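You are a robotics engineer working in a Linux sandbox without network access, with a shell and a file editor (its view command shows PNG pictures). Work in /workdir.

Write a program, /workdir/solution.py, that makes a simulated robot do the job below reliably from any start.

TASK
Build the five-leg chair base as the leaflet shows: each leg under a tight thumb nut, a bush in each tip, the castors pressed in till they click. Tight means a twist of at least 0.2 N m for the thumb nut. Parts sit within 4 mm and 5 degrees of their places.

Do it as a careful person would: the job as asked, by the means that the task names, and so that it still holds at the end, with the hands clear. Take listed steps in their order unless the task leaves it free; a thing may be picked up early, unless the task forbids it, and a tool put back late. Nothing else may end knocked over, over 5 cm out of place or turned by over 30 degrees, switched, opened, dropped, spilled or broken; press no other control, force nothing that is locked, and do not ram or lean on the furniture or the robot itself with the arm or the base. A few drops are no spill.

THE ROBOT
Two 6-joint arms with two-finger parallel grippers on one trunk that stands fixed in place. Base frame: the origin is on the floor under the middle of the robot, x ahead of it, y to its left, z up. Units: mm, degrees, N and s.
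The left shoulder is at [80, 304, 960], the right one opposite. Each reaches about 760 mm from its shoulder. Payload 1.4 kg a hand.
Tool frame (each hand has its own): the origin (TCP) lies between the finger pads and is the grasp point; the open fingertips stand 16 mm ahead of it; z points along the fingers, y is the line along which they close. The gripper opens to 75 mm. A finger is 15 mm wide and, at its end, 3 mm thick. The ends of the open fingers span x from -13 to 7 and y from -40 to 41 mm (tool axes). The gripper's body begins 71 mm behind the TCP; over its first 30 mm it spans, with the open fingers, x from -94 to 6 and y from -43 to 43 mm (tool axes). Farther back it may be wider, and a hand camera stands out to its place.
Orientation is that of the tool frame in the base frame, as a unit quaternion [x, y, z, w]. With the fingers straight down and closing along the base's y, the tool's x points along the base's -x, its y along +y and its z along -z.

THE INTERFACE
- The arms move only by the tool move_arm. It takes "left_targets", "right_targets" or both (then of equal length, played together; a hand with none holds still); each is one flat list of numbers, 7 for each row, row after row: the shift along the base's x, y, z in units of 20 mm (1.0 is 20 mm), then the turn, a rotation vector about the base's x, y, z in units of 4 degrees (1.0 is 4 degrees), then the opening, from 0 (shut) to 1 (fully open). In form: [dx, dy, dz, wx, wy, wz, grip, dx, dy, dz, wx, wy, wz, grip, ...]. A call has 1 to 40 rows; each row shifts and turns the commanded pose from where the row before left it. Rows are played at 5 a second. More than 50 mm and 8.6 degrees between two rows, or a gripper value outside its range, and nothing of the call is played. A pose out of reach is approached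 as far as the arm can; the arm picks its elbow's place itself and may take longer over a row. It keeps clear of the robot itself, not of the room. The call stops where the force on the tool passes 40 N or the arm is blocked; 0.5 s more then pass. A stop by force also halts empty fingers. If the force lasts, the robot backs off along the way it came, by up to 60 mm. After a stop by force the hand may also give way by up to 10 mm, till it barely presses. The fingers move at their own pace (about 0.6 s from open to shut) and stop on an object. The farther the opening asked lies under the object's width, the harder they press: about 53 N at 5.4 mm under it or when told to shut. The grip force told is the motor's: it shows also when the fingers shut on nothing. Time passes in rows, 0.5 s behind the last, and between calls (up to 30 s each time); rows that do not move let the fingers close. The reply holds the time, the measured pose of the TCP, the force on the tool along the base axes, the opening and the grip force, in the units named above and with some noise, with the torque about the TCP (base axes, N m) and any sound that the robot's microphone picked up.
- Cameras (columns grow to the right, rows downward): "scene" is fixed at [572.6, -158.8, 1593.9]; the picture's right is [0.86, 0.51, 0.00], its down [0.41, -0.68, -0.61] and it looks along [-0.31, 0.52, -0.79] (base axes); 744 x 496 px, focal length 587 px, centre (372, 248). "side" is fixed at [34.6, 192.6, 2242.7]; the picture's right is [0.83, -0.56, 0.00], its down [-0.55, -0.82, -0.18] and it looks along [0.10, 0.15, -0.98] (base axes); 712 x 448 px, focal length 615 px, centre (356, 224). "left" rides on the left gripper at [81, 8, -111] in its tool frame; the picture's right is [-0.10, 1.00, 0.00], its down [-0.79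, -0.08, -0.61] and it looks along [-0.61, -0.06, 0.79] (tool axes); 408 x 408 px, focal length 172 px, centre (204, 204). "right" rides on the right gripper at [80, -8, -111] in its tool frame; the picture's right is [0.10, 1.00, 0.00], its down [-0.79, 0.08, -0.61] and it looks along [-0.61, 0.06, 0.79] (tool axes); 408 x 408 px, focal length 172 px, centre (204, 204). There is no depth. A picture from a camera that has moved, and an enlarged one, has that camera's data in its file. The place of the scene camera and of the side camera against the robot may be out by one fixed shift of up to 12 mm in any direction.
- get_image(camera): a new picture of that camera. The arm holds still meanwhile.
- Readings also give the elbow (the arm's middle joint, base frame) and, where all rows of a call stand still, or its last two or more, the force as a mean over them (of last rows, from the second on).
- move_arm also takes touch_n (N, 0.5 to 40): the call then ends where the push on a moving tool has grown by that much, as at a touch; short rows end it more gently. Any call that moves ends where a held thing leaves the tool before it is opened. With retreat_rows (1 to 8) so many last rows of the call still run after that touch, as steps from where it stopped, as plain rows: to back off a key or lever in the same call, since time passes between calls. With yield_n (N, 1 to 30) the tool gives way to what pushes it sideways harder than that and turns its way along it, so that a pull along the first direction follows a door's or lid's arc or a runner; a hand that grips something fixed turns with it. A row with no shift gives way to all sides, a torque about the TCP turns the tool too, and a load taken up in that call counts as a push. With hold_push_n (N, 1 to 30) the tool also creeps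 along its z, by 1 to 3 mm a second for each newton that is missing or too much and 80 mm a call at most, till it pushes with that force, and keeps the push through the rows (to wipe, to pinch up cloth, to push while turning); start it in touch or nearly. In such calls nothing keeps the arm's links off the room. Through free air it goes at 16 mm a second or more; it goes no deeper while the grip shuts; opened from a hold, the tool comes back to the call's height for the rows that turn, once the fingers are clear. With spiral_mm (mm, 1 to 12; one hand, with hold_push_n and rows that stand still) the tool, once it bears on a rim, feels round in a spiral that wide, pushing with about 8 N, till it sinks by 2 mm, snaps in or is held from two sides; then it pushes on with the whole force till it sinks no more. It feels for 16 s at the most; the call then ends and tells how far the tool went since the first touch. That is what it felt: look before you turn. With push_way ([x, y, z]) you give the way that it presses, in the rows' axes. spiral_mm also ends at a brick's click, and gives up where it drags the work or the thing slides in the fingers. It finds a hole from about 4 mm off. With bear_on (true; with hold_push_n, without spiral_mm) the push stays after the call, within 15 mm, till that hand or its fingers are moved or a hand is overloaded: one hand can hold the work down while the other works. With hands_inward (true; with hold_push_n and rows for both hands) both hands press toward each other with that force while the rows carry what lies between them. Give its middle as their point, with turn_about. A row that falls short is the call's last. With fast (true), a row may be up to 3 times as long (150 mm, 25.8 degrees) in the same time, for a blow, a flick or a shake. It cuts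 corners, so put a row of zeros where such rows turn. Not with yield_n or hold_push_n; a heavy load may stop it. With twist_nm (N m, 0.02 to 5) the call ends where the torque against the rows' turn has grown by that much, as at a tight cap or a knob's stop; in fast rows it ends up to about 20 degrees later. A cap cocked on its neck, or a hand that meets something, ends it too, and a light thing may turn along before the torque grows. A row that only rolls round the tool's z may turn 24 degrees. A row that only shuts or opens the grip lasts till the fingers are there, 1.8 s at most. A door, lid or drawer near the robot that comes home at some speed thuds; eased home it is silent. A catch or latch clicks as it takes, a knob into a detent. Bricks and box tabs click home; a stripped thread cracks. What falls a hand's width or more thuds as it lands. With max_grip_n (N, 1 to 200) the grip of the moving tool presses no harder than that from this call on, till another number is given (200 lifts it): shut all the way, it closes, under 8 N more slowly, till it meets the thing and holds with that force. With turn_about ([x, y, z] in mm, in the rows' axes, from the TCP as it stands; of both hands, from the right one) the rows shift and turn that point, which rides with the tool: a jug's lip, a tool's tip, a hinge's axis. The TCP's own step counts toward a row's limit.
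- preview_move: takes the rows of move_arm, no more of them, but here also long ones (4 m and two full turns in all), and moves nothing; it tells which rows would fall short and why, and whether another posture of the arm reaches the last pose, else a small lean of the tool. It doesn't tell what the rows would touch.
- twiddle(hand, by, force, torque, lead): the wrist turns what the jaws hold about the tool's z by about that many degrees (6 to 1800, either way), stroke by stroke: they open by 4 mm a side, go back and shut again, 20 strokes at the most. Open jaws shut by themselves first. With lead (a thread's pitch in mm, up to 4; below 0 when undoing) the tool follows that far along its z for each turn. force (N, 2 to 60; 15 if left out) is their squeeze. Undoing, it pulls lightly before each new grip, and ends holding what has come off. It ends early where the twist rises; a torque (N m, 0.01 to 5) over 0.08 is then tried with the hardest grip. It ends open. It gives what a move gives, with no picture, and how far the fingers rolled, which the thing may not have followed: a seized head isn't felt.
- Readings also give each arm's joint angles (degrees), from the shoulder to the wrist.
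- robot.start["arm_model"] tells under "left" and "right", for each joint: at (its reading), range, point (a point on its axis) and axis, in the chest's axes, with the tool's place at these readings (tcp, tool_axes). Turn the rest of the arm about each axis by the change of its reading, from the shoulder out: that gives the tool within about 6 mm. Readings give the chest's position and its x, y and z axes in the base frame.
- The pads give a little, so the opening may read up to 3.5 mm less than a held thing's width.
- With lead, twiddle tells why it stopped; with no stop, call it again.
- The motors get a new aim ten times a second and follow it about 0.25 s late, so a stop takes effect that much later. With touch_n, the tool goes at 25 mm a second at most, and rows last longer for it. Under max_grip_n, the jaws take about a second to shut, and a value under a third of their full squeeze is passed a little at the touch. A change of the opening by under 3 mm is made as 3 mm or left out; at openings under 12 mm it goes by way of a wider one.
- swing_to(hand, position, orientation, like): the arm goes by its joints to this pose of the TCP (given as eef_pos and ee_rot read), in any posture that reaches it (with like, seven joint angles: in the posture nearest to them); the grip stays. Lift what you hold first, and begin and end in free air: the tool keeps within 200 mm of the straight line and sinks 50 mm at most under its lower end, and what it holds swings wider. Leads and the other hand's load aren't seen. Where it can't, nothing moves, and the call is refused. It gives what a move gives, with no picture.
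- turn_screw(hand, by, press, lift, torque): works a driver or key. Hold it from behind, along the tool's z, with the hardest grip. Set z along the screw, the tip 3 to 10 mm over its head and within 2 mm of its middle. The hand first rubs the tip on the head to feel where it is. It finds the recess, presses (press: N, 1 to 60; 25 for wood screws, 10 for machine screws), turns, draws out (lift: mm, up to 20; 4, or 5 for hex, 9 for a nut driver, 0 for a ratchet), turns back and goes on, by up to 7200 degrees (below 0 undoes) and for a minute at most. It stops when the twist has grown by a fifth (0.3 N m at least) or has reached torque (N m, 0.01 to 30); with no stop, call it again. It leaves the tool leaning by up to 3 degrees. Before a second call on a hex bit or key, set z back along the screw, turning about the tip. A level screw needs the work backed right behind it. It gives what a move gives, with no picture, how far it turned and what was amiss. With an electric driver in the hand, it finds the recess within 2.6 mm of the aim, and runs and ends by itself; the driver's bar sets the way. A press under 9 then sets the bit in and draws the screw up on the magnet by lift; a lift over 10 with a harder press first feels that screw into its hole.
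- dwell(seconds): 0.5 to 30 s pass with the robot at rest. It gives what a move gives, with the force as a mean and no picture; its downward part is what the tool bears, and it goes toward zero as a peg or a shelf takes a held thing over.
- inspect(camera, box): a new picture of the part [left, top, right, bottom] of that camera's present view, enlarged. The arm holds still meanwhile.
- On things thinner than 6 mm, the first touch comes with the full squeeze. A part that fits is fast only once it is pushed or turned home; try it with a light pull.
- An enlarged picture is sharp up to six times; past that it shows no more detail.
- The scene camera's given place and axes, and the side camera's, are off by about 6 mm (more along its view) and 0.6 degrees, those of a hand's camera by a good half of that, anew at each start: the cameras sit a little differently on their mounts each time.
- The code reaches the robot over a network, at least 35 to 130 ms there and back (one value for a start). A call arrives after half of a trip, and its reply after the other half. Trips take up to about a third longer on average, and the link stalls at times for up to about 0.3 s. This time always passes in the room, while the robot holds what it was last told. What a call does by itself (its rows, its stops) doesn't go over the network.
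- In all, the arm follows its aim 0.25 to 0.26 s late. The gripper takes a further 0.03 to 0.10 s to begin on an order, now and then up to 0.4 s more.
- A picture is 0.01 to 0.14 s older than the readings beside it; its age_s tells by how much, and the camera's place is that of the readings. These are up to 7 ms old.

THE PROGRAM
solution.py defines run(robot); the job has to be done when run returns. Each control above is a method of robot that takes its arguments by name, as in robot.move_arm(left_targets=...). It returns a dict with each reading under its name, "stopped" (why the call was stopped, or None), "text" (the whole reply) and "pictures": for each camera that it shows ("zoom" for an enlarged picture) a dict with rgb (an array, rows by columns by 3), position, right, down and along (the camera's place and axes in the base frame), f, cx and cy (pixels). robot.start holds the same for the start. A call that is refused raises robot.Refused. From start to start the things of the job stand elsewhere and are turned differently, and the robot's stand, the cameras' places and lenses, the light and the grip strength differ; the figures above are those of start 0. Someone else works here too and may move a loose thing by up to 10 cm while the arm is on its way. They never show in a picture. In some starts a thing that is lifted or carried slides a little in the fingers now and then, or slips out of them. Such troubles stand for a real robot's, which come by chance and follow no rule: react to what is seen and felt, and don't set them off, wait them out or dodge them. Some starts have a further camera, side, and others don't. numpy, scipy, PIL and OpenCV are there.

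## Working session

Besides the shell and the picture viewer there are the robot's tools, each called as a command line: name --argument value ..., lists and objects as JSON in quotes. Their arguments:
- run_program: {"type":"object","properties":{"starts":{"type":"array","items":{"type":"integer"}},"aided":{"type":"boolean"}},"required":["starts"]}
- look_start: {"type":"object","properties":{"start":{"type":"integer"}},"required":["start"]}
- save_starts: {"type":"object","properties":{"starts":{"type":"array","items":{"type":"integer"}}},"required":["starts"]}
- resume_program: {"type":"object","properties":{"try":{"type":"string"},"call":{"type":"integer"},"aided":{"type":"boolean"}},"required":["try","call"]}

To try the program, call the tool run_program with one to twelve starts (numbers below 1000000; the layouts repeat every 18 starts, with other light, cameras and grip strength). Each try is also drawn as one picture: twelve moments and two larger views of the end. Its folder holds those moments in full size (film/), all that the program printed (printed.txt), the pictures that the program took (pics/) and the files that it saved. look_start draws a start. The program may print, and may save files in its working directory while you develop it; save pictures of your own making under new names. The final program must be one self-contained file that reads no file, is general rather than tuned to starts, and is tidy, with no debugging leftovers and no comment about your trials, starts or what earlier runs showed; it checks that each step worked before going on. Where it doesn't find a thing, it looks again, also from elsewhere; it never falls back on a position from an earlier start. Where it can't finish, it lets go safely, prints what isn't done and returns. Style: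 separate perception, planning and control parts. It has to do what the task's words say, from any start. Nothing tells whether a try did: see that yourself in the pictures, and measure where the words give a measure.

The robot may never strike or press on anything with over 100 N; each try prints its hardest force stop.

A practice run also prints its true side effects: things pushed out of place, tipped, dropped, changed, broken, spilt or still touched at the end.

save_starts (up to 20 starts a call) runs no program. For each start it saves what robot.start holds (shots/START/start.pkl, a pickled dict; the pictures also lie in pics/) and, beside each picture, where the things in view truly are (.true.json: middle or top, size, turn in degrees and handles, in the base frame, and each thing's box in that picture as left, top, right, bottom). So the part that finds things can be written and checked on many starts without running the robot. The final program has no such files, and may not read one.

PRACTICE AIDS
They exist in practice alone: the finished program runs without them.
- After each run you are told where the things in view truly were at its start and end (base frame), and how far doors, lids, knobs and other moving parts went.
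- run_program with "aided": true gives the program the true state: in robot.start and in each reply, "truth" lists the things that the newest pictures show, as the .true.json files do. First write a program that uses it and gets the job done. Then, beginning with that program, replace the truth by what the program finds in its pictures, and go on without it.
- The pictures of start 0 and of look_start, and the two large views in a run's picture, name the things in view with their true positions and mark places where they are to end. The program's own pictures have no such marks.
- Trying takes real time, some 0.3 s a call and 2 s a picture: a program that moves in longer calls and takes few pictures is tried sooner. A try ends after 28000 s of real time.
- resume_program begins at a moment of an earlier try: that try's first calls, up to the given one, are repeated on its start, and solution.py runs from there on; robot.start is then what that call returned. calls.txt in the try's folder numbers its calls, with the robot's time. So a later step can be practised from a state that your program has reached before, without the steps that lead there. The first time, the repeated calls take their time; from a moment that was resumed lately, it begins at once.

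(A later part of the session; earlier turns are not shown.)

```bash
cd /workdir && cat m/60_control.py && awk '/#8[3-7][0-9]/||/dest/' runs/052_start97/out.txt | tail -32 | head -24 | cut -c1-260
```

```text
# =============================================================================
# Control
# =============================================================================

class Arm:
    """One arm: its readings, its true pose and its moves.

    Friction makes a joint trail its command, the more the heavier its load, and the arm's
    weight pulls it off by BIAS, so every path is played with that much lead. Where a place has to
    be hit closely, all joints run one way over the last stretch, which leaves their friction known.
    """

    LAG = np.array([0.3, 0.75, 0.25, 0.6, 0.62, 0.55])
    LAG_PER_LOAD = np.array([0.0, 0.07, 0.11, 0.4, 0.9, 0.0])       # degrees / N m
    BIAS = np.array([0.0, -0.26, -0.15, 0.0, 0.05, 0.0])
    STIFFNESS = np.array([80.0, 80.0, 80.0, 10.0, 10.0, 10.0])      # N m / rad
    LAST_STRETCH = 20.0
    ROW_SHIFT, ROW_TURN, MAX_ROWS = 48.0, 8.3, 40
    RESOLUTION = np.repeat([0.1, 0.01], 3)                          # of a row

    def __init__(self, robot, side, picture):
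        self.robot, self.side, self.lens = robot, side, Lens(picture)
        self.take_readings(robot.start)
        self.command, self.grip = forward(side, self.joints), self.width
        self.errors = ArmErrors(side, inverse(self.command) @ stated_camera_pose(picture))
        self.sense, self.correction = np.zeros(6), np.eye(4)
        self.aim = np.zeros(3)                  # how far off a goal round about here the arm has to be sent
        self.stretch = None                     # the joints at the end of the last approach, and their way
        self.load, self.hold = None, None       # the part in the fingers and its pose in the tool frame
        self.clicked = False
        self.venture, self.mishaps = None, []   # the tool pose that it is at work at, and those where work failed
        self.stall = 0.0                        # the elbow's reading at which its own friction has stopped it
        self.anchor()

    # ---- readings and true poses

    def take_readings(self, reply):
        joints, position, quaternion, force, moment = (
            np.array(reply[f"{self.side}_{name}"], float)
            for name in ("joint angles", "eef_pos", "ee_rot", "contact_force", "moment"))
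        joints = np.delete(joints, 2)
        pose = make_pose(position, Rotation.from_quat(quaternion).as_matrix())
        weights = np.array([1.0, 1.0, 1.0, 0.5, 0.5, 0.5])
        slopes = jacobian(self.side, joints) * weights[:, None]
        miss = difference(pose, forward(self.side, joints)) * weights
        self.joints = joints + np.linalg.solve(slopes.T @ slopes + np.eye(6), slopes.T @ miss)
        self.force, self.moment = force, moment
        self.width, self.squeeze = reply[f"{self.side}_grip_width"], reply[f"{self.side}_finger_force"]

    def listen(self, reply):
        self.clicked |= any(sound in reply["text"].partition("heard")[2] for sound in ("snap", "click"))
        return reply

    def tool_at(self, joints):
        return self.correction @ self.errors.links(joints, self.sense)[-1]

    @property
    def tool(self):
        return self.tool_at(self.joints)

    def joints_for(self, tool):
        return within_limits(self.errors.joints_for(inverse(self.correction) @ tool))

    def correct(self, camera):
        """Takes the camera's fitted pose as the truth round about here."""
        self.correction = camera.pose @ inverse(self.tool @ self.errors.mount()) @ self.correction

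    @property
    def load_pose(self):
        return self.tool @ self.hold

    def points(self):
        """Points on the hand and on what it holds (tool frame)."""
        load = transform(self.hold, self.load.shape.points[::3]) if self.load else np.zeros((0, 3))
        return np.r_[finger_points(self.width), hand_points(self.side, self.width), load]

    # ---- pictures

    def view(self, picture, camera=None):
        """A view of this arm's camera, in which the hand itself is hidden."""
        view = View(picture, camera or Camera(self.tool @ self.errors.mount()))
        for corners in hand_hulls(self.width):
            view.hide(transform(view.camera.pose @ inverse(self.errors.mount()), corners), 1.0)
        return view

    def picture(self):
        return self.listen(self.robot.get_image(camera=self.side))["pictures"][self.side]

    def look(self):
        return self.view(self.picture())

    def looks(self, spots):
        """A wide view and close ones of the spots (middle and radius) that the camera covers."""
        wide = self.look()
        return [wide] + [view for view in (self.look_at(*spot, wide.camera) for spot in spots) if view]

    def look_at(self, point, radius, camera=None):
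        """An enlarged view round a point, or None where the camera does not cover it."""
        camera = camera or Camera(self.tool @ self.errors.mount())
        box = self.lens.box_round(transform(inverse(camera.pose), point), radius)
        return box and self.view(self.listen(self.robot.inspect(camera=self.side, box=box))["pictures"]["zoom"], camera)

    # ---- moves

    def call(self, name, **options):
        reply = self.listen(getattr(self.robot, name)(**options))
        self.take_readings(reply)
        return reply

    def send(self, commands, grip=None, **options):
        """Plays commanded joint angles, a row for each; returns why the arm was stopped, if it was."""
        self.grip = float(np.clip(self.grip if grip is None else grip, 0, FULL_OPENING))
        rows, pace = [], 3 if options.get("fast") else 1
        for goal in forward(self.side, commands):
            step = difference(goal, self.command) / pace
            for left in range(int(max(length(step[:3]) / self.ROW_SHIFT, length(step[3:]) / self.ROW_TURN)) + 1, 0, -1):
                step = np.round(difference(goal, self.command) / left / self.RESOLUTION) * self.RESOLUTION
                self.command = nudge(step, self.command[:3, 3]) @ self.command
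                rows.append(np.r_[step[:3] / 20, step[3:] / 4, self.grip / FULL_OPENING])
        for first in range(0, len(rows), self.MAX_ROWS):
            targets = np.concatenate(rows[first:first + self.MAX_ROWS]).tolist()
            reply = self.call("move_arm", **{f"{self.side}_targets": targets}, **options)
            if stopped := reply["stopped"] or "out of reach" in reply["text"] and "sent out of its reach":
                self.anchor()
                if self.load and "left the tool" in stopped:
                    raise Trouble(f"the {self.load.kind} slipped out of the fingers")
                return stopped
        return None

    def anchor(self):
        """Sets the command anew to where the arm is, as a stop leaves it unknown."""
        goal, self.command = forward(self.side, within_limits(self.joints + self.BIAS)), forward(self.side, self.joints)
        with contextlib.suppress(self.robot.Refused):
            self.call("swing_to", hand=self.side, position=goal[:3, 3].tolist(),
                      orientation=Rotation.from_matrix(goal[:3, :3]).as_quat().tolist(),
                      like=np.insert(self.joints, 2, 0).tolist())
            self.command = goal

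    def lag(self, joints):
        return self.LAG + self.LAG_PER_LOAD * abs(gravity_torques(self.side, joints))

    def lead(self, force, point=None):
        """How far the joints' commands must run ahead for a point on the tool (base frame) to push so."""
        return np.degrees(np.degrees(jacobian(self.side, self.joints, point)[:3].T @ force) / 1000 / self.STIFFNESS)

    def go(self, path, grip=None, rest=2, force=None, since=None, again=True):
        """Moves along a path of joint readings that leads on from here, or from since, pushing with that force."""
        commands, joints, run = [], self.joints if since is None else since, np.zeros(6)
        ahead = self.BIAS + (0 if force is None else self.lead(force))
        for target, lag in zip(path, self.lag(path)):
            step, joints = target - joints, target
            self.sense = np.clip(self.sense + step / 0.1, -1, 1)
            run = np.where(run * step < 0, 0, run) + step
            commands.append(target + ahead + lag * np.clip(run / 0.05, -1, 1))
        stopped = self.send(commands + commands[-1:] * rest, grip)
        if stopped and self.joints[2] < STRETCHED:
            if again:
                return self.go(path[length(path - self.joints).argmin():], grip, rest, force, again=False)
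            self.stall = max(self.stall, min(self.joints[2], 31))
        if stopped:
            raise Trouble(f"the {self.side} arm was {stopped}")
        return None

    def lift(self, height, step=8.0):
        """Raises the tool; a stretched arm that keeps being stopped by its own friction is drawn in briskly."""
        path = self.line(raised(self.errors, self.tool, height), step)
        try:
            self.go(path, again=False)
        except Trouble:
            if self.joints[2] > STRETCHED:
                raise
            self.go(path[-1:] + [0, -6, 12, -6, 0, 0])

    def push(self, goal, force, point, stir=0.0, wiggle=0.0):
        """Aims for a goal close by, and has a point (base frame) push with that force besides.

        Meanwhile a level force, stir, goes once round and the tool wiggles about the upright through the point.
        """
        joints = self.joints_for(goal)
        ways = np.sign(joints - self.joints) * (abs(joints - self.joints) > 0.3)
        self.sense = np.where(ways, ways, self.sense)
        turns = np.arange(0, 360, 15.0) if stir else np.zeros(0)
        forces = [force + transform(turn_z(turn), [stir, 0, 0]) for turn in turns] + [force] * 3
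        path = self.joints_for(about_upright(point, np.r_[wiggle * np.sin(np.radians(4 * turns)), 0, 0, 0]) @ goal)
        return self.send(path + self.BIAS + self.lag(joints) * ways + [self.lead(each, point) for each in forces])

    def set_grip(self, grip, rows=3, **options):
        """Opens or shuts the fingers while the joints are left at ease."""
        return self.send([self.joints + self.BIAS] * rows, grip, **options)

    def line(self, goal, step=12.0):
        """Joint readings along the straight line from the tool's true pose to the goal."""
        start = self.tool
        way = difference(goal, start)
        count = int(max(length(way[:3]), 4 * length(way[3:])) / step) + 1
        joints = self.joints_for(np.array([blend(start, goal, k / count) for k in range(count + 1)]))
        sense = np.clip(self.sense + (joints[-1] - joints[0]) / 0.1, -1, 1)
        return joints[1:] + ArmErrors.BACKLASH * sense

    def approach(self, goal, point, touching=False):
        """Brings a point (tool frame) straight down to its place at the goal; returns by how much it misses that."""
        target, self.venture = transform(goal, point), goal
        end = self.joints_for(shift(*self.aim) @ goal)
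        way = one_way_down(self.side, end, target, self.LAST_STRETCH)
        end = end + ArmErrors.BACKLASH * np.sign(way)
        self.go(np.r_[self.line(self.tool_at(end - way))[:-1], [end - way], np.linspace(end - way, end, 9)])
        self.stretch = end, way
        miss = transform(self.tool, point) - target
        self.aim -= 0.55 * np.clip(miss, [-3, -3, -7], [3, 3, 0 if touching else 3])
        return miss

    def go_on(self):
        """Carries the last approach on by a step that the shoulder's friction cannot swallow."""
        start, way = self.stretch
        self.stretch = start + way * 0.6 / max(way[1], 1.4), way
        self.go(np.linspace(start, self.stretch[0], 4)[1:], since=start)

    def lower(self, goal, point, tolerance=1.6):
        """Approaches a pose till the point (tool frame) lands close enough; returns by how much it misses."""
        for spare in (0.0, 0.4, 0.8, 1.2, 1.7, 2.3, 3.0):
            miss = self.approach(goal, point)
            if length(miss * [1, 1, 0.7]) < tolerance + spare:
                return miss
            if miss[2] > 10 - 1.5 * spare:
                break
        raise Trouble("the hand met something on its way down")

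    def release(self, spare, lift):
        """Eases the joints, opens the fingers by that much and lifts them away, backing out if one is underneath."""
        self.set_grip(0, 2)
        self.load = None
        self.set_grip(self.width + spare)
        if abs(self.tool[2, 1]) > 0.6:
            self.go(self.line(self.tool @ shift(z=-26), 5))
        self.lift(lift)
  dest 4 [609. 168. 796.] t0 l t30 J5+4 J6+10 el65
  dest 4 [609. 167. 796.] t0 l t30 J5+4 J6+11 el65
  dest 4 [609. 167. 818.] t0 l t31 J5-3 J6-4 el50
  dest None [284.  32. 781.] t47 r t21 J5-18 J6+48 el65
  dest 4 [608. 167. 818.] t0 l t30 J5-4 J6-4 el50
  dest None [281.  95. 781.] t47 l t7 J5+0 J6+2 el112
  occupant #832 bush 4 0.81 home [0.2 -0.7 1.4 0.3 0.5 -0.0] 
survey #842 1 missing [0, 0, 0, 0] weak ['leg [588 606 775] t0 101/0.63', 'bush [355 128 783] t0 71/0.62']
  recheck #845 True 0.83 [1.3 1.6 0.8 0.4 -0.6 -0.5] 
  lower #847 [0.1 1.6 -0.2] [0.4 -0.7 0.4]
  held #851 0.97 [0.3 -0.2 -0.6 1.4 -0.1 0.6] tilt46
  dest 4 [609. 167. 818.] t0 l t30 J5-10 J6-16 el48
  held #856 0.92 [-0.3 -0.1 0.3 0.1 0.1 -0.0] tilt3
  seat #856 4 corr [0.9 -0.2 0.0] off [-11.1 7.1 22.4] cam[-0.1 0.5 0.0 -0.0 -0.1 0.0] hub 0.97[0.2 0.1 0.0 0.1] leg 0.91[-0.7 0.5 0.0 0.0] bush 0.80[-0.0 0.5 0.0 0.0]
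  held #860 0.87 [-0.0 0.0 0.0 -0.0 0.1 0.1] tilt2
  seat #860 4 corr [2.7 -1.7 0.4] off [-7.6 2.6 33.4] cam[-0.4 0.6 0.4 0.0 -0.0 0.0] hub 0.99[0.4 0.3 0.0 -0.1] leg 0.81[-0.8 0.8 0.0 -0.1] bush 0.66[-0.1 0.4 0.0 0.0]
  held #864 0.87 [-0.1 -0.0 0.0 0.0 0.0 0.0] tilt2
  seat #864 4 corr [2.3 -1.3 0.2] off [-8.9 2.9 36.6] cam[-0.5 0.8 0.2 -0.1 -0.1 0.0] hub 0.95[0.4 -0.2 0.0 0.1] leg 0.93[-0.9 0.5 0.0 0.2] bush 0.79[-0.1 0.7 0.0 0.0]
  lower #871 [4.7 -6.6 -6.9] [-4.8 1.1 -3.9] [-1.2 0.6 7.4] [-6.3 1.6 -11.4] [-5.0 1.6 0.5] [-2.8 0.8 5.7] [-7.3 1.5 -11.1]
PRINT #871 trouble: the hand met something on its way down
  held #876 0.74 [0.4 0.4 -1.2 -0.6 3.1 0.2] tilt5
  dest None [293.  47. 781.] t47 l t14 J5-0 J6+6 el64
  held #879 0.78 [-0.2 -1.0 -0.3 1.4 1.0 -0.5] tilt48
  dest None [275. 208. 781.] t47 l t1 J5-0 J6-1 el122
```

```bash
cd /workdir && cat m/70_looking.py; cat tr.py; cat jl.py
```

```text
# =============================================================================
# Control: moving the cameras about and keeping the scene up to date
# =============================================================================

PARKINGS = [{"left": 55, "right": -55}, {"left": 105, "right": -55}, {"left": 5, "right": -100}]
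# Poses from which an arm learns its errors: reach, swing, height, roll, tilt, way of the tilt.
TOUR = [(340, 0, 210, 0, 0, 0), (380, 22, 160, -70, 0, 0), (400, -18, 160, 70, 0, 0), (440, 0, 140, 20, 30, 0),
        (360, 12, 160, -30, 25, -90), (300, -12, 190, 40, 20, 90), (450, 0, 120, -60, 0, 0),
        (560, -8, 170, 0, 35, 0), (330, 0, 120, 0, 0, 0)]
TILE = 300.0
CLOSE_REACHES = (10, 7, 5, 3, 2, 2)


def close_ups(kind, pose):
    """The middles and radii of the close looks that tell the pose of a part."""
    if kind == "leg":
        return [(transform(pose, [x, 0, LEG_HEIGHT / 2]), 34) for x in (LEG_HOLE, LEG_SOCKET)]
    return [(transform(pose, MIDDLES[kind]), SIZES[kind] + 12)]


class Workshop:
    """The robot with its arms and cameras, and what it knows of the scene."""

    def __init__(self, robot):
        pictures = robot.start["pictures"]
        self.robot = robot
        self.arms = {side: Arm(robot, side, pictures[side]) for side in MIRROR}
        self.fixed = {name: (Lens(picture), Camera(stated_camera_pose(picture)))
                      for name, picture in pictures.items() if name not in MIRROR}
        self.parking, self.parked, self.scene = PARKINGS[0], set(), None

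    # ---- getting about

    def travel(self, arm, tool, grip=None, rest=2):
        """Takes the tool to a pose by a free route, while the other arm keeps out of the way."""
        self.park(*[other for other in self.arms.values() if other is not arm])
        if arm.side in self.parked:
            self.parked.remove(arm.side)
            arm.anchor()            # a stop of the other arm sets the commands of both anew
        self._drive(arm, tool, grip, rest)
        arm.venture = tool

    def park(self, *arms):
        for arm in arms:
            if arm.side not in self.parked:
                self._drive(arm, hand_pose(arm.side, 240, self.parking[arm.side], 1010, tilt=5), None, 0)
                self.parked.add(arm.side)

    def _drive(self, arm, tool, grip, rest):
        arm.correction, arm.aim, arm.venture = np.eye(4), np.zeros(3), None
        goal = arm.joints_for(tool)
        if self.scene is None:
            path = joint_line(arm.joints, goal)
        else:
            path = plan_route(arm.errors, arm.joints, goal, arm.points(), self.scene.relief())
        arm.go(path, grip, rest)

    # ---- first finding the work

    def fixed_view(self, name, picture=None):
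        """A view of a fixed camera in which the arms are hidden."""
        picture = picture or self.robot.get_image(camera=name)["pictures"][name]
        return self.hide_arms(View(picture, self.fixed[name][1]))

    def hide_arms(self, view, but=None):
        for arm in self.arms.values():
            for corners in arm_hulls(arm.errors.links(arm.joints)) * (arm is not but):
                view.hide(corners, 5)
        return view

    def locate(self):
        """Finds the hub, the board and the leaflet, parking the arms elsewhere if they hide them."""
        for self.parking in PARKINGS:
            self.parked.clear()
            self.park(*self.arms.values())
            views = [self.fixed_view(name) for name in self.fixed]
            found = [(view, *find_hub(view)) for view in views]
            view, hub, fit = max(found, key=lambda entry: entry[2].hits[entry[1]])
            if fit.support() > 0.6 and fit.seen[hub] > 250:
                board, fit = find_board(view, hub)
                if fit.support() > 0.5:
                    break
        else:
            raise Trouble("the hub and its board were not found")
        board.pose = board.pose @ turn_z(180 * (heading(board.pose[:3, 0]) ** 2 > 110 ** 2))
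        hub.pose = shift(z=board.position[2] - hub.position[2]) @ hub.pose
        for other in views:
            if other is not view:
                find_camera(other, [board, hub], loosely(15, 1.5) ** 2)
        self.scene = Scene(board, hub, find_leaflet(views, board))

    def calibrate(self, arm, target):
        """Learns an arm's errors from its camera's views of the board and the hub."""
        scene, good = self.scene, 0
        away = target - shoulder(arm.side)
        for number, (reach, swing, height, *turns) in enumerate(TOUR * 2):
            again = number >= len(TOUR)
            if again and good >= 7:
                break
            lean = np.clip((length(away[:2]) - 450) / 8, 0, 25) * (reach < 500)
            height += scene.level + 40 * again
            tool = hand_pose(arm.side, reach + 5 * lean, heading(away) + swing, height, *turns)
            tool = nudge(np.r_[0, 0, 0, lean * unit(np.cross(away, UP))], tool[:3, 3]) @ tool
            if scene.relief().gap(tool, arm.points(), 30) < 10:
                continue
            self.travel(arm, tool, FULL_OPENING, 3)
            good += self._sight(arm)
        if good < 4:
            raise Trouble(f"the {arm.side} hand's camera does not make out the board")

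    def _sight(self, arm):
        picture, errors, hub = arm.picture(), arm.errors, self.scene.hub
        view = View(picture, Camera(errors.mount()))
        fit = Fit([view], [Body("fingers", np.eye(4), finger_shape(arm.width))], {view.camera: loosely(6, 1)})
        if fit.support() > 0.7:
            errors.learn(np.full(6, np.nan), np.zeros(6), view.camera.pose, fit.covariance(view.camera))
        view, bodies, screens = arm.view(picture), [self.scene.board, hub], [self.scene.mount]
        self.hide_arms(view, but=arm)
        fit = find_camera(view, bodies, errors.camera_covariance(arm.joints, arm.sense), screens)
        if fit.support() < 0.5 or sum(fit.seen.values()) < 80:
            return False
        fit = Fit([view], bodies, {view.camera: loosely(5, 1), hub: sliding(0.5, 0.1)}, (4, 3, 2, 2), screens)
        errors.learn(arm.joints, arm.sense, view.camera.pose, fit.covariance(view.camera))
        return True

    def get_ready(self):
        self.locate()
        scene, (left, right) = self.scene, self.arms.values()
        self.calibrate(left, scene.hub.position)
        scene.mount.pose = left.errors.foot()
        scene.settle()
        right.errors.values[:3] = left.errors.values[:3]
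        self.calibrate(right, transform(scene.board.pose, [-60, -290, 0]))

    # ---- finding the parts

    def tiles(self):
        """Middles of squares that cover the board and the table round it, the likeliest first."""
        places = [(x, y, 0) for y in (-170, -450, 320, 80) for x in (180, -110)]
        return list(transform(self.scene.board.pose, places))

    def survey(self, centres, half=TILE / 2, distance=380.0, asides=(-17, 17), thorough=False):
        """Finds the loose parts in squares round the centres, from the fixed cameras and the nearer hand's."""
        views = []
        self.park(*self.arms.values())
        for centre, (name, (lens, camera)) in itertools.product(centres, self.fixed.items()):
            box = lens.box_round(transform(inverse(camera.pose), centre), 1.36 * half)
            if box:
                views.append(self.fixed_view(name, self.robot.inspect(camera=name, box=box)["pictures"]["zoom"]))
        for centre, aside in itertools.product(centres, asides):
            arm = min(self.arms.values(), key=lambda arm: length(centre - shoulder(arm.side)))
            tool = lookout(arm, centre, distance, aside, self.scene.relief())
            if tool is not None:
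                self.travel(arm, tool, FULL_OPENING)
                wide = self.observe(arm)[0]
                views.append(arm.look_at(centre, 1.15 * half, wide.camera) or wide)
        for centre in centres:
            find_parts(views, self.scene, centre, half, thorough)
        self.scene.drop_phantoms()
        self.scene.surveyed = True

    # ---- close looks

    def register(self, arm, views, free=None, screens=(), reaches=(8, 6, 4, 3, 2, 2)):
        """Fits the hand's camera and the free bodies to its views."""
        scene, free, camera = self.scene, free or {}, views[0].camera
        freedom = {camera: np.linalg.cholesky(arm.errors.camera_covariance(arm.joints, arm.sense)), **free}
        bodies, hub_before = list({body: None for body in [scene.board, scene.hub, *free]}), scene.hub.pose
        fit = Fit(views, bodies, freedom, reaches, [scene.mount, *scene.bodies(), *screens])
        scene.carry(scene.hub.pose @ inverse(hub_before), but=bodies)
        arm.correct(camera)
        return fit

    def observe(self, arm, free=None, spots=()):
        """Takes a wide view and close ones of the spots, and fits the camera and the free bodies to them."""
        views = arm.looks(spots)
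        self.register(arm, views[:1], free)
        if spots:
            self.register(arm, views, free, reaches=CLOSE_REACHES)
        return views

    def recheck(self, arm, part):
        """Looks at a loose part from close by and notes what is truly there; tells whether it is this part."""
        scene, before = self.scene, part.pose
        free = {part: sliding(4, 0 if stands(part.kind, part.pose) else 5)}
        views = self.observe(arm, free, [(middle(part), SIZES[part.kind] + 12)])
        views = views if part.kind == "leg" else views[-1:]
        scene.loose.remove(part)
        screens = [scene.mount, *scene.bodies()]
        found = refit(views, part, screens)
        if found.support < 0.7:
            floor = Relief(scene.level - BOARD_THICKNESS).plus([scene.board])
            place = transform(before, [LEG_HOLE, 0, 0] if part.kind == "leg" else MIDDLES[part.kind])
            other = identify(views, np.r_[place[:2], floor.top(place)], floor, screens)
            if other and other.merit > 1.15 * found.merit + 5:
                found = other
        if not believable(found, screens):
            return False
        if found.kind == part.kind:
            part.pose, part.merit, part.support = found.pose, max(part.merit, found.merit), found.support
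            found = part
        scene.loose.append(found)
        return found is part

    def measure_hold(self, arm, least_support=0.45, guesses=(), spots=()):
        """Notes how the part lies in the fingers; returns the views, with the part hidden in them."""
        kind, screens = arm.load.kind, self.scene.bodies()
        views = arm.looks(spots or close_ups(kind, arm.load_pose))
        part = held_part(views, kind, arm.tool, list(guesses) or [arm.hold], screens)
        if part.support < least_support:
            raise Trouble(f"the {kind} does not show in the fingers")
        if part.support > 0.45:
            arm.hold = inverse(arm.tool) @ part.pose
        return [view.without(Body(kind, arm.load_pose)) for view in views]

    # ---- looks at the hub and its seats

    def watch_seat(self, arm, kind, place):
        """Looks closely at a seat and at the part over it or in it, and corrects the arm's pose by that seat."""
        scene, seat = self.scene, self.scene.seat(kind, place)
        if arm.load:
            rim, spots = transform(seat, TIPS[kind]) + ENTRY[kind] * UP, close_ups(kind, arm.load_pose)
            if kind != "leg":
                spots = [((rim + arm.load_pose[:3, 3]) / 2 + 5 * UP * (kind in ROUND), 32)] + spots * (kind == "castor")
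            views, screens = self.measure_hold(arm, spots=spots), []
        else:
            views, screens = arm.looks(close_ups(kind, seat)), [Body(kind, seat)]
        self.register(arm, views[:1], {scene.hub: sliding(2, 1)}, screens)
        fit = self._fit_bearers(arm, views, kind, place, screens)
        bearer = scene.fitted[BEARERS[kind][-1], place] if BEARERS[kind] else scene.hub
        if max(fit.support(scene.hub), fit.support(bearer)) < 0.5:
            self.relocate_hub(arm)
            raise Trouble("the hub is not where it was")
        if arm.load and fit.seen[bearer] > 40 and fit.support(bearer) < 0.28:
            raise Trouble(f"the {bearer.kind} does not show under the {kind}")
        return views

    def _fit_bearers(self, arm, views, kind, place, screens):
        """Fits the hub and the parts that bear a seat; how far these lie off their places is put down to the arm."""
        scene, camera = self.scene, views[0].camera
        bearers = [scene.fitted[other, place] for other in BEARERS[kind]]
        on_hub = [inverse(scene.hub.pose) @ body.pose for body in bearers]
        searched = bearers and arm.load and len(views) > 1
        way = find_shift(views[1], bearers, []) if searched else np.zeros(3)
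        for body in bearers:
            body.pose = shift(*way) @ body.pose
        free = {scene.hub: sliding(2, 1), **{body: sliding(1.5, body.kind == "leg") for body in bearers}}
        fit = self.register(arm, views, free, screens, CLOSE_REACHES[2 * bool(searched):])
        found = scene.seat(kind, place)[:3, 3]
        for body, pose in zip(bearers, on_hub):
            body.pose = scene.hub.pose @ pose
        camera.pose = shift(*scene.seat(kind, place)[:3, 3] - found) @ camera.pose
        arm.correct(camera)
        return fit

    def examine(self, arm, kind, place):
        """Notes what the empty hand's camera shows in a seat: a fitted part, a loose one, or none."""
        scene, key = self.scene, (kind, place)
        scene.fitted.pop(key, None)
        scene.loose = [part for part in scene.loose if part.kind != kind or scene.place_under(kind, part.pose) != place]
        part = occupant(self.watch_seat(arm, kind, place), scene, kind, place)
        home = scene.is_home(kind, place, part.pose)
        if part.support < (0.4 if home and key in scene.fast else 0.55):
            return None
        if home and (key in scene.fast or kind in ("leg", "bush")):
            scene.fit(part, place)
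        else:
            scene.loose.append(part)
        return part

    def visit(self, kind, place):
        """Examines a seat from one side and, unless its part is home, from the other."""
        scene, arm = self.scene, self.arms["left"]
        if any((other, place) not in scene.fitted for other in BEARERS[kind]):
            return
        for aside in (22, -22):
            tool = lookout(arm, transform(scene.seat(kind, place), MIDDLES[kind]), 260, aside, scene.relief())
            if tool is not None:
                self.travel(arm, tool, FULL_OPENING)
                self.examine(arm, kind, place)
            if (kind, place) in scene.fitted:
                return
        if not any(scene.place_under(kind, part.pose) == place for part in scene.supply(kind)):
            scene.fast.discard((kind, place))
            if kind == "castor":
                self.visit("bush", place)

    def relocate_board(self):
        """Follows the board, if the fixed cameras show that it has been moved."""
        self.park(*self.arms.values())
        board, views = self.scene.board, [self.fixed_view(name) for name in self.fixed]
        x, y, turn = grid(*[np.arange(-60, 61, 6.0)] * 2, np.arange(-10, 10.1, 1.0))
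        found, fit = best_of(views, "board", board.pose @ shift(x, y) @ turn_z(turn), sliding(6, 1), 3,
                             self.scene.assembly() + self.scene.loose)
        if fit.support() > 0.5 and length(found.points() - board.points()).max() > 5:
            self.scene.move_board(found.pose)

    def relocate_hub(self, arm):
        """Finds the hub again from the hand above it, first near where it is thought to be."""
        scene, hub, view = self.scene, self.scene.hub, arm.look()
        for steps in (np.arange(-30, 31, 5.0), np.arange(-120, 121, 7.5)):
            x, y, turn = grid(steps, steps, np.arange(-35, 36, 1.5))
            poses = shift(x, y) @ hub.pose @ turn_z(turn)
            found, fit = best_of([view], "hub", poses, sliding(8, 3), 4, scene.loose)
            if fit.support() > (0.4 if scene.fitted else 0.55):
                scene.carry(found.pose @ inverse(hub.pose))
                return self.observe(arm, {hub: sliding(3, 2)})
        raise Trouble("the hub does not show")
import sys,re
run=sys.argv[1];pat=sys.argv[2];n=int(sys.argv[3]) if len(sys.argv)>3 else 99
L=open(f'/workdir/runs/{run}/out.txt').read().split('\n');blocks=[[]]
for l in L:
    if l.startswith('CK'): blocks.append([])
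    blocks[-1].append(l)
k=0
for b in blocks:
    ck=b[0].split()[1] if b and b[0].startswith('CK') else '0'
    if (re.fullmatch(r'\d+-\d+',pat) and int(pat.split('-')[0])<=int(ck)<=int(pat.split('-')[1])) or (not re.fullmatch(r'\d+-\d+',pat) and re.search(pat,'\n'.join(b))):
        print('\n'.join(x[:190].rstrip().replace('.0 ',' ').replace('.0]',']') for x in b if x));k+=1
        if k>=n: break
import pickle,sys,numpy as np,glob
np.set_printoptions(precision=1,suppress=True,linewidth=250)
d=glob.glob('runs/'+sys.argv[1]+'*')[0];log=pickle.load(open(d+'/log.pkl','rb'));base=int(sys.argv[4]) if len(sys.argv)>4 else 0
s=sys.argv[5] if len(sys.argv)>5 else 'left'
for n in range(int(sys.argv[2]),int(sys.argv[3])+1):
    name,k,r=log[n-base]
    if 'time_s' not in r or name in('get_image','inspect'): print(n,name);continue
    t=np.reshape(k.get(s+'_targets',np.zeros(7)),(-1,7))
    print(n,len(t),'d',(t[:,:6].sum(0)*[20,20,20,4,4,4]),'p',np.array(r[s+'_eef_pos']),'q',np.array(r[s+'_joint angles']),'F',np.round(r[s+'_contact_force']).astype(int),(r['stopped'] or '')[15:50])
```

```bash
cd /workdir && python jl.py 052_start97 851 872; for s in 91 93 94 95 97 99 101 102 105; do echo == $s; grep -E 'dest [0-4] .* l t(2[5-9]|3[0-9]).*el(4|5)[0-9]' -A14 runs/052_start$s/out.txt | grep -E 'lower|dest [0-4]' | cut -c1-200 | tail -8; done
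```

```text
851 inspect
852 18 d [317.3  95.4  75.8 -38.1 -26.4  10.6] p [631.4 142.3 905.8] q [ 13.6  65.8   0.   23.   60.   79.3 -16.9] F [-20   6  -5] 
853 12 d [ -4.7  -3.1 -27.6   0.9   1.    1. ] p [625.  146.8 870.1] q [ 13.5  62.7   0.   36.7  51.8  79.9 -16.4] F [ 6 -1  0] 
854 get_image
855 inspect
856 inspect
857 16 d [ 4.8 -4.5  5.5 -0.1 -0.2 -0.1] p [628.2 142.2 881.2] q [ 13.9  64.    0.   31.8  54.5  80.1 -16.2] F [-7  3 -2] 
858 get_image
859 inspect
860 inspect
861 15 d [ 1.3 -1.1  3.3 -0.1 -0.  -0.1] p [632.5 141.  887. ] q [ 14.   67.2   0.   24.4  58.2  80.4 -16.2] F [-9  4 -2] 
862 get_image
863 inspect
864 inspect
865 13 d [  6.1  -2.3 -20.3   0.1  -0.1   0.1] p [645.  132.2 867.8] q [ 14.3  70.2   0.   23.5  54.2  79.5 -15.9] F [11 -2  1] 
866 15 d [-0.8  1.5  4.   0.  -0.  -0. ] p [637.4 139.  869.8] q [ 14.   69.4   0.   24.   56.5  80.1 -16.1] F [-12   4  -3] 
867 15 d [-0.4 -0.1  1.5  0.  -0.  -0. ] p [639.6 138.8 881.6] q [ 13.9  68.4   0.   23.7  56.5  80.1 -16.1] F [-8  4  0] 
868 14 d [ 0.4 -0.3 -1.8  0.1 -0.  -0.1] p [636.7 139.5 862. ] q [ 13.9  70.2   0.   24.   56.4  80.  -16.1] F [ 8 -1  1] 
869 16 d [-0.9 -0.3  3.  -0.  -0.  -0. ] p [637.  139.6 874.2] q [ 14.   68.9   0.   24.   56.7  80.2 -15.9] F [-15   4  -3] 
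870 15 d [ 0.1 -0.5 -0.7  0.1 -0.  -0. ] p [638.6 139.1 879.8] q [ 13.9  68.8   0.   23.2  57.1  80.  -15.9] F [3 0 2] 
871 14 d [ 0.5 -0.2 -1.9  0.1 -0.  -0. ] p [635.7 139.3 862.3] q [ 14.   69.6   0.   25.1  55.8  80.1 -16. ] F [ 8 -2  0] 
872 1 d [0. 0. 0. 0. 0. 0.] p [636.2 139.9 860. ] q [ 13.9  69.4   0.   26.1  55.1  80.  -16.1] F [ 3 -1 -1] 
== 91
  dest 3 [583. 128. 806.] t0 l t30 J5-3 J6-1 el51
  dest 3 [583. 129. 806.] t0 l t30 J5-3 J6-1 el49
  lower #775 [-1.5 0.4 -0.8] [1.2 -1.1 1.5] [0.5 0.4 1.2]
  lower #788 [-0.2 0.2 0.8]
== 93
  dest 0 [619. 136. 780.] t0 l t30 J5+26 J6-116 el58
  lower #747 [0.0 0.3 -1.1]
  dest 3 [277. 243. 802.] t0 l t32 J5-31 J6-104 el134
  dest 0 [612. 137. 802.] t0 l t30 J5-4 J6-4 el51
  lower #798 [-2.1 1.5 -2.1] [-0.7 0.6 0.0]
  lower #811 [-0.1 -0.4 0.1]
== 94
  lower #1123 [-1.2 -0.8 -5.2] [-5.6 1.0 0.3] [-8.9 3.0 -12.0] [-2.6 0.3 2.4] [-2.7 0.5 -1.1]
  dest 0 [608. 135. 804.] t0 l t30 J5-17 J6-36 el48
  lower #1207 [-5.8 0.2 -2.3] [-7.5 1.8 -3.7] [-10.4 -0.1 -17.0] [-13.2 3.6 -12.7] [-10.1 1.7 -0.1] [-4.3 -0.2 6.6]
  dest 0 [608. 135. 804.] t0 l t30 J5-3 J6-7 el57
  lower #1287 [-1.1 1.8 -2.2] [-1.2 0.6 -0.3]
  dest 0 [608. 135. 804.] t0 l t30 J5-2 J6-7 el56
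  lower #1325 [-1.9 -0.6 -2.3] [0.0 -0.5 1.9]
  lower #1339 [1.2 -0.7 1.8] [0.3 0.5 1.0]
== 95
  dest 1 [604. 151. 795.] t0 l t30 J5-1 J6-2 el48
  lower #804 [-0.0 -0.2 1.2]
  dest 1 [604. 153. 795.] t0 l t30 J5-1 J6-2 el49
  lower #841 [-2.5 0.6 -4.1] [-2.8 0.6 -2.2] [1.7 -1.8 4.8] [1.6 0.5 4.1] [-1.1 -0.3 -1.7]
== 97
  lower #882 [0.5 -0.3 3.1] [-1.3 0.8 3.0] [-0.3 -1.1 2.8]
  dest 4 [609. 167. 818.] t0 l t30 J5+11 J6+24 el46
  lower #958 [0.2 0.1 -4.1] [0.8 -1.7 4.2] [-6.9 2.8 -14.4] [-5.8 0.7 6.0] [-2.7 0.9 -2.9] [-11.4 3.1 -12.3] [-10.1 1.9 -9.9]
  lower #967 [1.2 0.2 1.0]
  dest 4 [608. 168. 818.] t0 l t30 J5-11 J6-17 el50
  dest 4 [609. 167. 818.] t0 l t30 J5-12 J6-18 el46
  lower #1296 [-2.3 -2.4 -4.0] [-4.4 1.5 -5.3] [-7.4 2.2 -5.0] [-1.9 0.6 2.9] [-7.9 1.0 -2.2] [-4.8 0.5 0.2] [-11.8 2.7 -23.2]
  lower #1307 [-1.0 0.9 2.2] [-1.6 -0.0 2.0] [0.0 0.2 2.0]
== 99
  dest 2 [624. 136. 793.] t0 l t30 J5+0 J6-4 el48
  lower #768 [-0.0 0.1 0.6]
  dest 2 [625. 136. 793.] t0 l t30 J5+0 J6-5 el47
  lower #808 [-1.9 0.2 -2.1] [3.2 -1.1 4.4] [-0.5 -0.5 0.8]
  lower #822 [-0.1 -0.2 2.6] [0.5 0.4 1.7]
== 101
  dest 1 [596. 147. 805.] t0 l t30 J5-1 J6-3 el54
  lower #851 [0.1 -1.7 0.5] [-2.7 -1.8 -3.1] [1.4 -0.1 2.4]
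  dest 1 [597. 148. 805.] t0 l t30 J5-2 J6-4 el54
  lower #888 [-1.4 1.3 -4.7] [-3.3 0.5 -5.5] [2.3 -0.6 4.9] [1.5 -1.0 4.4] [-2.1 1.1 -0.1]
  lower #897 [-0.8 -0.0 -0.4]
== 102
  dest 3 [612. 137. 803.] t0 l t30 J5-2 J6-4 el52
  lower #831 [1.1 0.2 1.0]
  dest 3 [611. 137. 803.] t0 l t30 J5-1 J6-4 el51
  lower #869 [0.3 -1.0 2.3] [0.3 -0.2 1.3]
== 105
  dest 1 [594. 168. 806.] t0 l t30 J5-3 J6-5 el48
  lower #1036 [1.6 0.0 0.8] [-0.4 -1.1 0.0]
  dest 1 [594. 171. 806.] t0 l t30 J5-2 J6-5 el48
  lower #1081 [-21.4 4.2 -9.6] [-16.6 2.1 -12.1] [-28.1 4.5 -4.0] [-24.7 1.8 -0.1] [-27.2 3.3 -7.0] [-25.5 0.7 3.4] [-26.9 0.8 0.8]
  lower #1092 [-1.3 1.4 1.2] [2.1 -1.7 1.4] [-0.3 0.3 1.1]
  dest 1 [594. 171. 806.] t0 l t30 J5+13 J6+23 el53
  lower #1140 [-1.2 0.3 -1.2] [-1.6 -0.8 0.7] [0.1 0.6 -0.3]
  lower #1149 [-0.3 -0.2 1.0]
```

```bash
cd /workdir && cat m/50_space.py && sed -n 1,140p m/20_models.py
```

```text
# =============================================================================
# Planning: free space and routes
# =============================================================================

class Relief:
    """The height of whatever stands at each place of a grid."""

    CELL, CORNER, SIZE = 2.0, np.array([-400.0, -800.0]), np.array([700, 1000])

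    def __init__(self, heights):
        self.heights = np.broadcast_to(np.float32(heights), self.SIZE).copy()
        self._widened = {}

    def _cells(self, points):
        return np.clip(np.round((points[..., :2] - self.CORNER) / self.CELL), 0, self.SIZE - 1).astype(int)

    def plus(self, bodies):
        relief = Relief(self.heights)
        for solid in (solid for body in bodies for solid in body.solids()):
            middle, reach = solid[0][:3, 3], abs(solid[0][:3, :3]) @ solid[1]
            low, high = self._cells(middle - reach), self._cells(middle + reach) + 1
            rows, columns = grid(np.arange(low[0], high[0]), np.arange(low[1], high[1]))
            starts = np.c_[self.CORNER + self.CELL * np.c_[rows, columns], np.zeros(len(rows))]
            enter, leave = crossing(solid, starts, np.tile(UP, (len(rows), 1)))
            relief.heights[rows, columns] = np.maximum(relief.heights[rows, columns], leave * (leave > enter))
        return relief

    def top(self, points, margin=0):
        """The greatest height within margin of each point."""
        if margin not in self._widened:
            across = 2 * int(margin / self.CELL) + 1
            disc = cv2.getStructuringElement(cv2.MORPH_ELLIPSE, (across, across))
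            self._widened[margin] = cv2.dilate(self.heights, disc)
        cells = self._cells(points)
        return self._widened[margin][cells[..., 0], cells[..., 1]]

    def gap(self, poses, points, margin):
        """How far the points, at each of the poses, are above all within margin of them."""
        placed = transform(poses, points)
        return (placed[..., 2] - self.top(placed, margin)).min(-1)


def joint_line(start, goal, step=6.5):
    count = int(abs(goal - start).max() / step) + 1
    return start + np.linspace(0, 1, count + 1)[1:, None] * (goal - start)


def one_way_down(side, joints, point, drop):
    """Turns of the joints, none of them small, that together take a point on the tool straight down by drop."""
    wanted, freedom = np.array([0.7, 1.7, 1.7, 0.0, 0.0, 1.2]), np.array([0.01, 1, 1, 20, 20, 0.01])
    slopes = jacobian(side, joints, point)[:3]
    return wanted + freedom * (slopes.T @ np.linalg.solve(slopes * freedom @ slopes.T, -drop * UP - slopes @ wanted))


def raised(errors, tool, heights):
    """The poses that high over a tool pose, each drawn in as far as it takes not to stretch the elbow more."""
    inward = unit((shoulder(errors.side) - tool[:3, 3]) * [1, 1, 0])
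    tools = shift(z=np.asarray(heights))[..., None, :, :] @ shift(*np.outer(inward, np.arange(0, 60, 0.3))) @ tool
    elbows = np.minimum(errors.joints_for(tools)[..., 2], min(errors.joints_for(tool)[2], STRETCHED))
    return np.take_along_axis(tools, elbows.argmax(-1)[..., None, None, None], -3)[..., 0, :, :]


def plan_route(errors, start, goal, points, relief):
    """Joint readings that take the hand (its points, tool frame) up, across and down, no higher than needed."""
    def rise(joints, height):
        tool = errors.links(joints)[-1]
        lift = height - transform(tool, points)[:, 2].min()
        if lift < 3:
            return joints[None]
        lifts = np.linspace(0, lift, int(lift / 22) + 2)[1:]
        return np.r_[[joints], within_limits(errors.joints_for(raised(errors, tool, lifts)))]

    for height in relief.heights.min() + np.arange(40, 320, 20):
        up, down = rise(start, height), rise(goal, height)[::-1]
        for via in (down[0], np.r_[up[-1, 0], down[0, 1:]], np.r_[down[0, 0], up[-1, 1:]]):
            dense = np.r_[joint_line(up[-1], via, 2), joint_line(via, down[0], 2)]
            if relief.gap(errors.links(dense)[-1], points, 20).min() > 14:
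                return np.r_[up[1:], joint_line(up[-1], via), joint_line(via, down[0]), down[1:]]
    raise Trouble("there is no free way for the arm")


def hand_pose(side, reach, swing, height, roll=0.0, tilt=0.0, tilt_way=0.0):
    """A tool pose by its place round the shoulder; the fingers tilt outward, or tilt_way from that."""
    foot = shoulder(side) * [1, 1, 0]
    return (shift(*foot) @ turn_z(swing) @ shift(reach, 0, height) @ turn_z(tilt_way) @ turn_y(-tilt)
            @ turn_z(roll - tilt_way) @ FINGERS_DOWN)

# =============================================================================
# Models of the parts
# =============================================================================

BOARD_HALF = np.array([205.0, 450.0])
BOARD_THICKNESS = 9.0
RACK_HEIGHT = 25.0
RACK_HOLES = [(-165.0 + 76 * k, -380.0, RACK_HEIGHT) for k in range(5)]
PEGS = [(-165.0 + 76 * k, -310.0, 0.0) for k in range(5)]
STUD_RADIUS = 58.0          # from the middle of the hub
STUD_TOP = 60.0
PAD_RADIUS = 185.0
CHANNEL_FLOOR = 26.0
LEG_HEIGHT = 22.0
LEG_HOLE, LEG_SOCKET = -60.7, 69.3
SOCKET_RADIUS = STUD_RADIUS - LEG_HOLE + LEG_SOCKET
NUT_COLLAR, NUT_HEIGHT = 6.0, 16.0
BUSH_BODY, BUSH_HEIGHT = 16.0, 22.0
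CASTOR_STEM = 21.2
CASTOR_AXLE = np.array([16.8, 0.0, 30.7])
WHEEL_RADIUS, WHEEL_FACE = 24.9, 24.4


class Shape:
    """Solids of a part, and the edges by which it shows in a picture.

    A solid is a pose, half sizes and a flag: a box, or a cylinder along z.
    An outline is the pair of lines at which the side of a cylinder turns away.
    """

    def __init__(self):
        self.solids, self.outlines = [], []
        self.points, self.tangents = np.zeros((0, 3)), np.zeros((0, 3))
        self.frame = np.eye(4)

    def _edge(self, points, tangents):
        self.points = np.r_[self.points, transform(self.frame, points)]
        self.tangents = np.r_[self.tangents, tangents @ self.frame[:3, :3].T]

    def line(self, start, end, count):
        start, end = np.array(start, float), np.array(end, float)
        shares = np.linspace(0, 1, count + 2)[1:-1, None]
        self._edge(start + shares * (end - start), np.tile(unit(end - start), (count, 1)))

    def circle(self, x, z, radius, count, arc=(0, 360)):
        angles = np.radians(arc[0] + (np.arange(count) + 0.5) * (arc[1] - arc[0]) / count)
        cos, sin, zero = np.cos(angles), np.sin(angles), np.zeros(count)
        self._edge(np.c_[x + radius * cos, radius * sin, z + zero], np.c_[-sin, cos, zero])

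    def circles(self, x, rows):
        """Circles round one axis; a row is a height, a radius and a number of points."""
        for row in rows:
            self.circle(x, *row)

    def outline(self, x, z_range, radius, count):
        for z in np.linspace(*z_range, count + 2)[1:-1]:
            self.outlines.append(np.r_[transform(self.frame, [x, 0, z]), self.frame[:3, 2], radius])

    def block(self, x_range, y_range, z_range):
        low, high = np.array([x_range, y_range, z_range], float).T
        self.solids.append((self.frame @ shift(*(low + high) / 2), (high - low) / 2, False))

    def rod(self, x, z_range, radius):
        half = np.array([radius, radius, (z_range[1] - z_range[0]) / 2])
        self.solids.append((self.frame @ shift(x, 0, sum(z_range) / 2), half, True))

    def box(self, x_range, y_range, z_range, counts):
        self.block(x_range, y_range, z_range)
        for y, z in itertools.product(y_range, z_range):
            self.line([x_range[0], y, z], [x_range[1], y, z], counts[0])
        for x, z in itertools.product(x_range, z_range):
            self.line([x, y_range[0], z], [x, y_range[1], z], counts[1])
        for x, y in itertools.product(x_range, y_range):
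            self.line([x, y, z_range[0]], [x, y, z_range[1]], counts[2])

    def cylinder(self, x, z_range, radius, count, outline_count=3):
        self.rod(x, z_range, radius)
        self.outline(x, z_range, radius, outline_count)
        for z in z_range:
            self.circle(x, z, radius, count)

    def edges(self, eye):
        """Edge points and their tangents as seen from one or many eyes (in the shape's frame)."""
        outlines = np.reshape(self.outlines, (-1, 7))
        centres, axes, radii = outlines[:, :3], outlines[:, 3:6], outlines[:, 6:]
        across = eye[..., None, :] - centres
        across -= axes * (across * axes).sum(-1, keepdims=True)
        cos = np.minimum(radii / np.maximum(length(across), 1e-6)[..., None], 1.0)
        middle = centres + radii * cos * unit(across)
        aside = radii * np.sqrt(1 - cos ** 2) * np.cross(axes, unit(across))
        fixed = np.broadcast_to(self.points, eye.shape[:-1] + self.points.shape)
        return np.concatenate([fixed, middle + aside, middle - aside], -2), np.r_[self.tangents, axes, axes]


def board_shape():
    """The board with its rack, label and pegs; the origin is the middle of its top."""
    shape = Shape()
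    x, y = BOARD_HALF
    shape.box((-x, x), (-y, y), (-BOARD_THICKNESS, 0), (40, 90, 0))
    shape.box((-185, 159), (-395, -365), (0, RACK_HEIGHT), (36, 5, 3))
    shape.block((-202, -186), (320, 440), (-1, 0.1))
    for hole, peg in zip(RACK_HOLES, PEGS):
        shape.frame = shift(*hole)
        shape.circle(0, 0, 5.6, 10)
        shape.frame = shift(*peg)
        shape.cylinder(0, (0, 9), 4.8, 8, 2)
    return shape


def hub_shape():
    """The hub on its star-shaped jig; the origin lies under its middle."""
    shape = Shape()
    for k in range(5):
        shape.frame = turn_z(72 * k)
        shape.block((30, 200), (-22, 22), (4, 15))
        shape.box((172.4, 197.7), (-18.7, 18.7), (15, 25.5), (5, 6, 2))
        shape.block((30, 87.5), (-16.6, 16.6), (15, CHANNEL_FLOOR))
        for z in (15, CHANNEL_FLOOR):
            shape.line([87.5, -16.6, z], [87.5, 16.6, z], 5)
        for side in (-1, 1):
            shape.block((34, 87.5), sorted((13.1 * side, 16.6 * side)), (CHANNEL_FLOOR, 38))
            for z in (4.3, 15):
                shape.line([50, 21.9 * side, z], [200, 21.9 * side, z], 10)
            shape.line([45, 16.6 * side, 15], [87.5, 16.6 * side, 15], 5)
            shape.line([34, 16.6 * side, 38], [87.5, 16.6 * side, 38], 7)
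            shape.line([87.5, 16.6 * side, 15], [87.5, 16.6 * side, 38], 3)
        shape.rod(STUD_RADIUS, (CHANNEL_FLOOR, STUD_TOP - 1), 3.9)
        shape.outline(STUD_RADIUS, (CHANNEL_FLOOR, STUD_TOP - 2), 3.9, 7)
        shape.circle(STUD_RADIUS, STUD_TOP, 2.95, 6)
        shape.circle(0, CHANNEL_FLOOR - 0.3, 46, 3, (22, 50))
    shape.frame = np.eye(4)
    shape.rod(0, (0, 15), 56)
    shape.rod(0, (15, CHANNEL_FLOOR), 46)
    shape.rod(0, (CHANNEL_FLOOR, 47.4), 29.5)
    shape.circles(0, [(47.4, 29.5, 36), (47.4, 25.2, 36)])
    return shape


def leg_shape():
```

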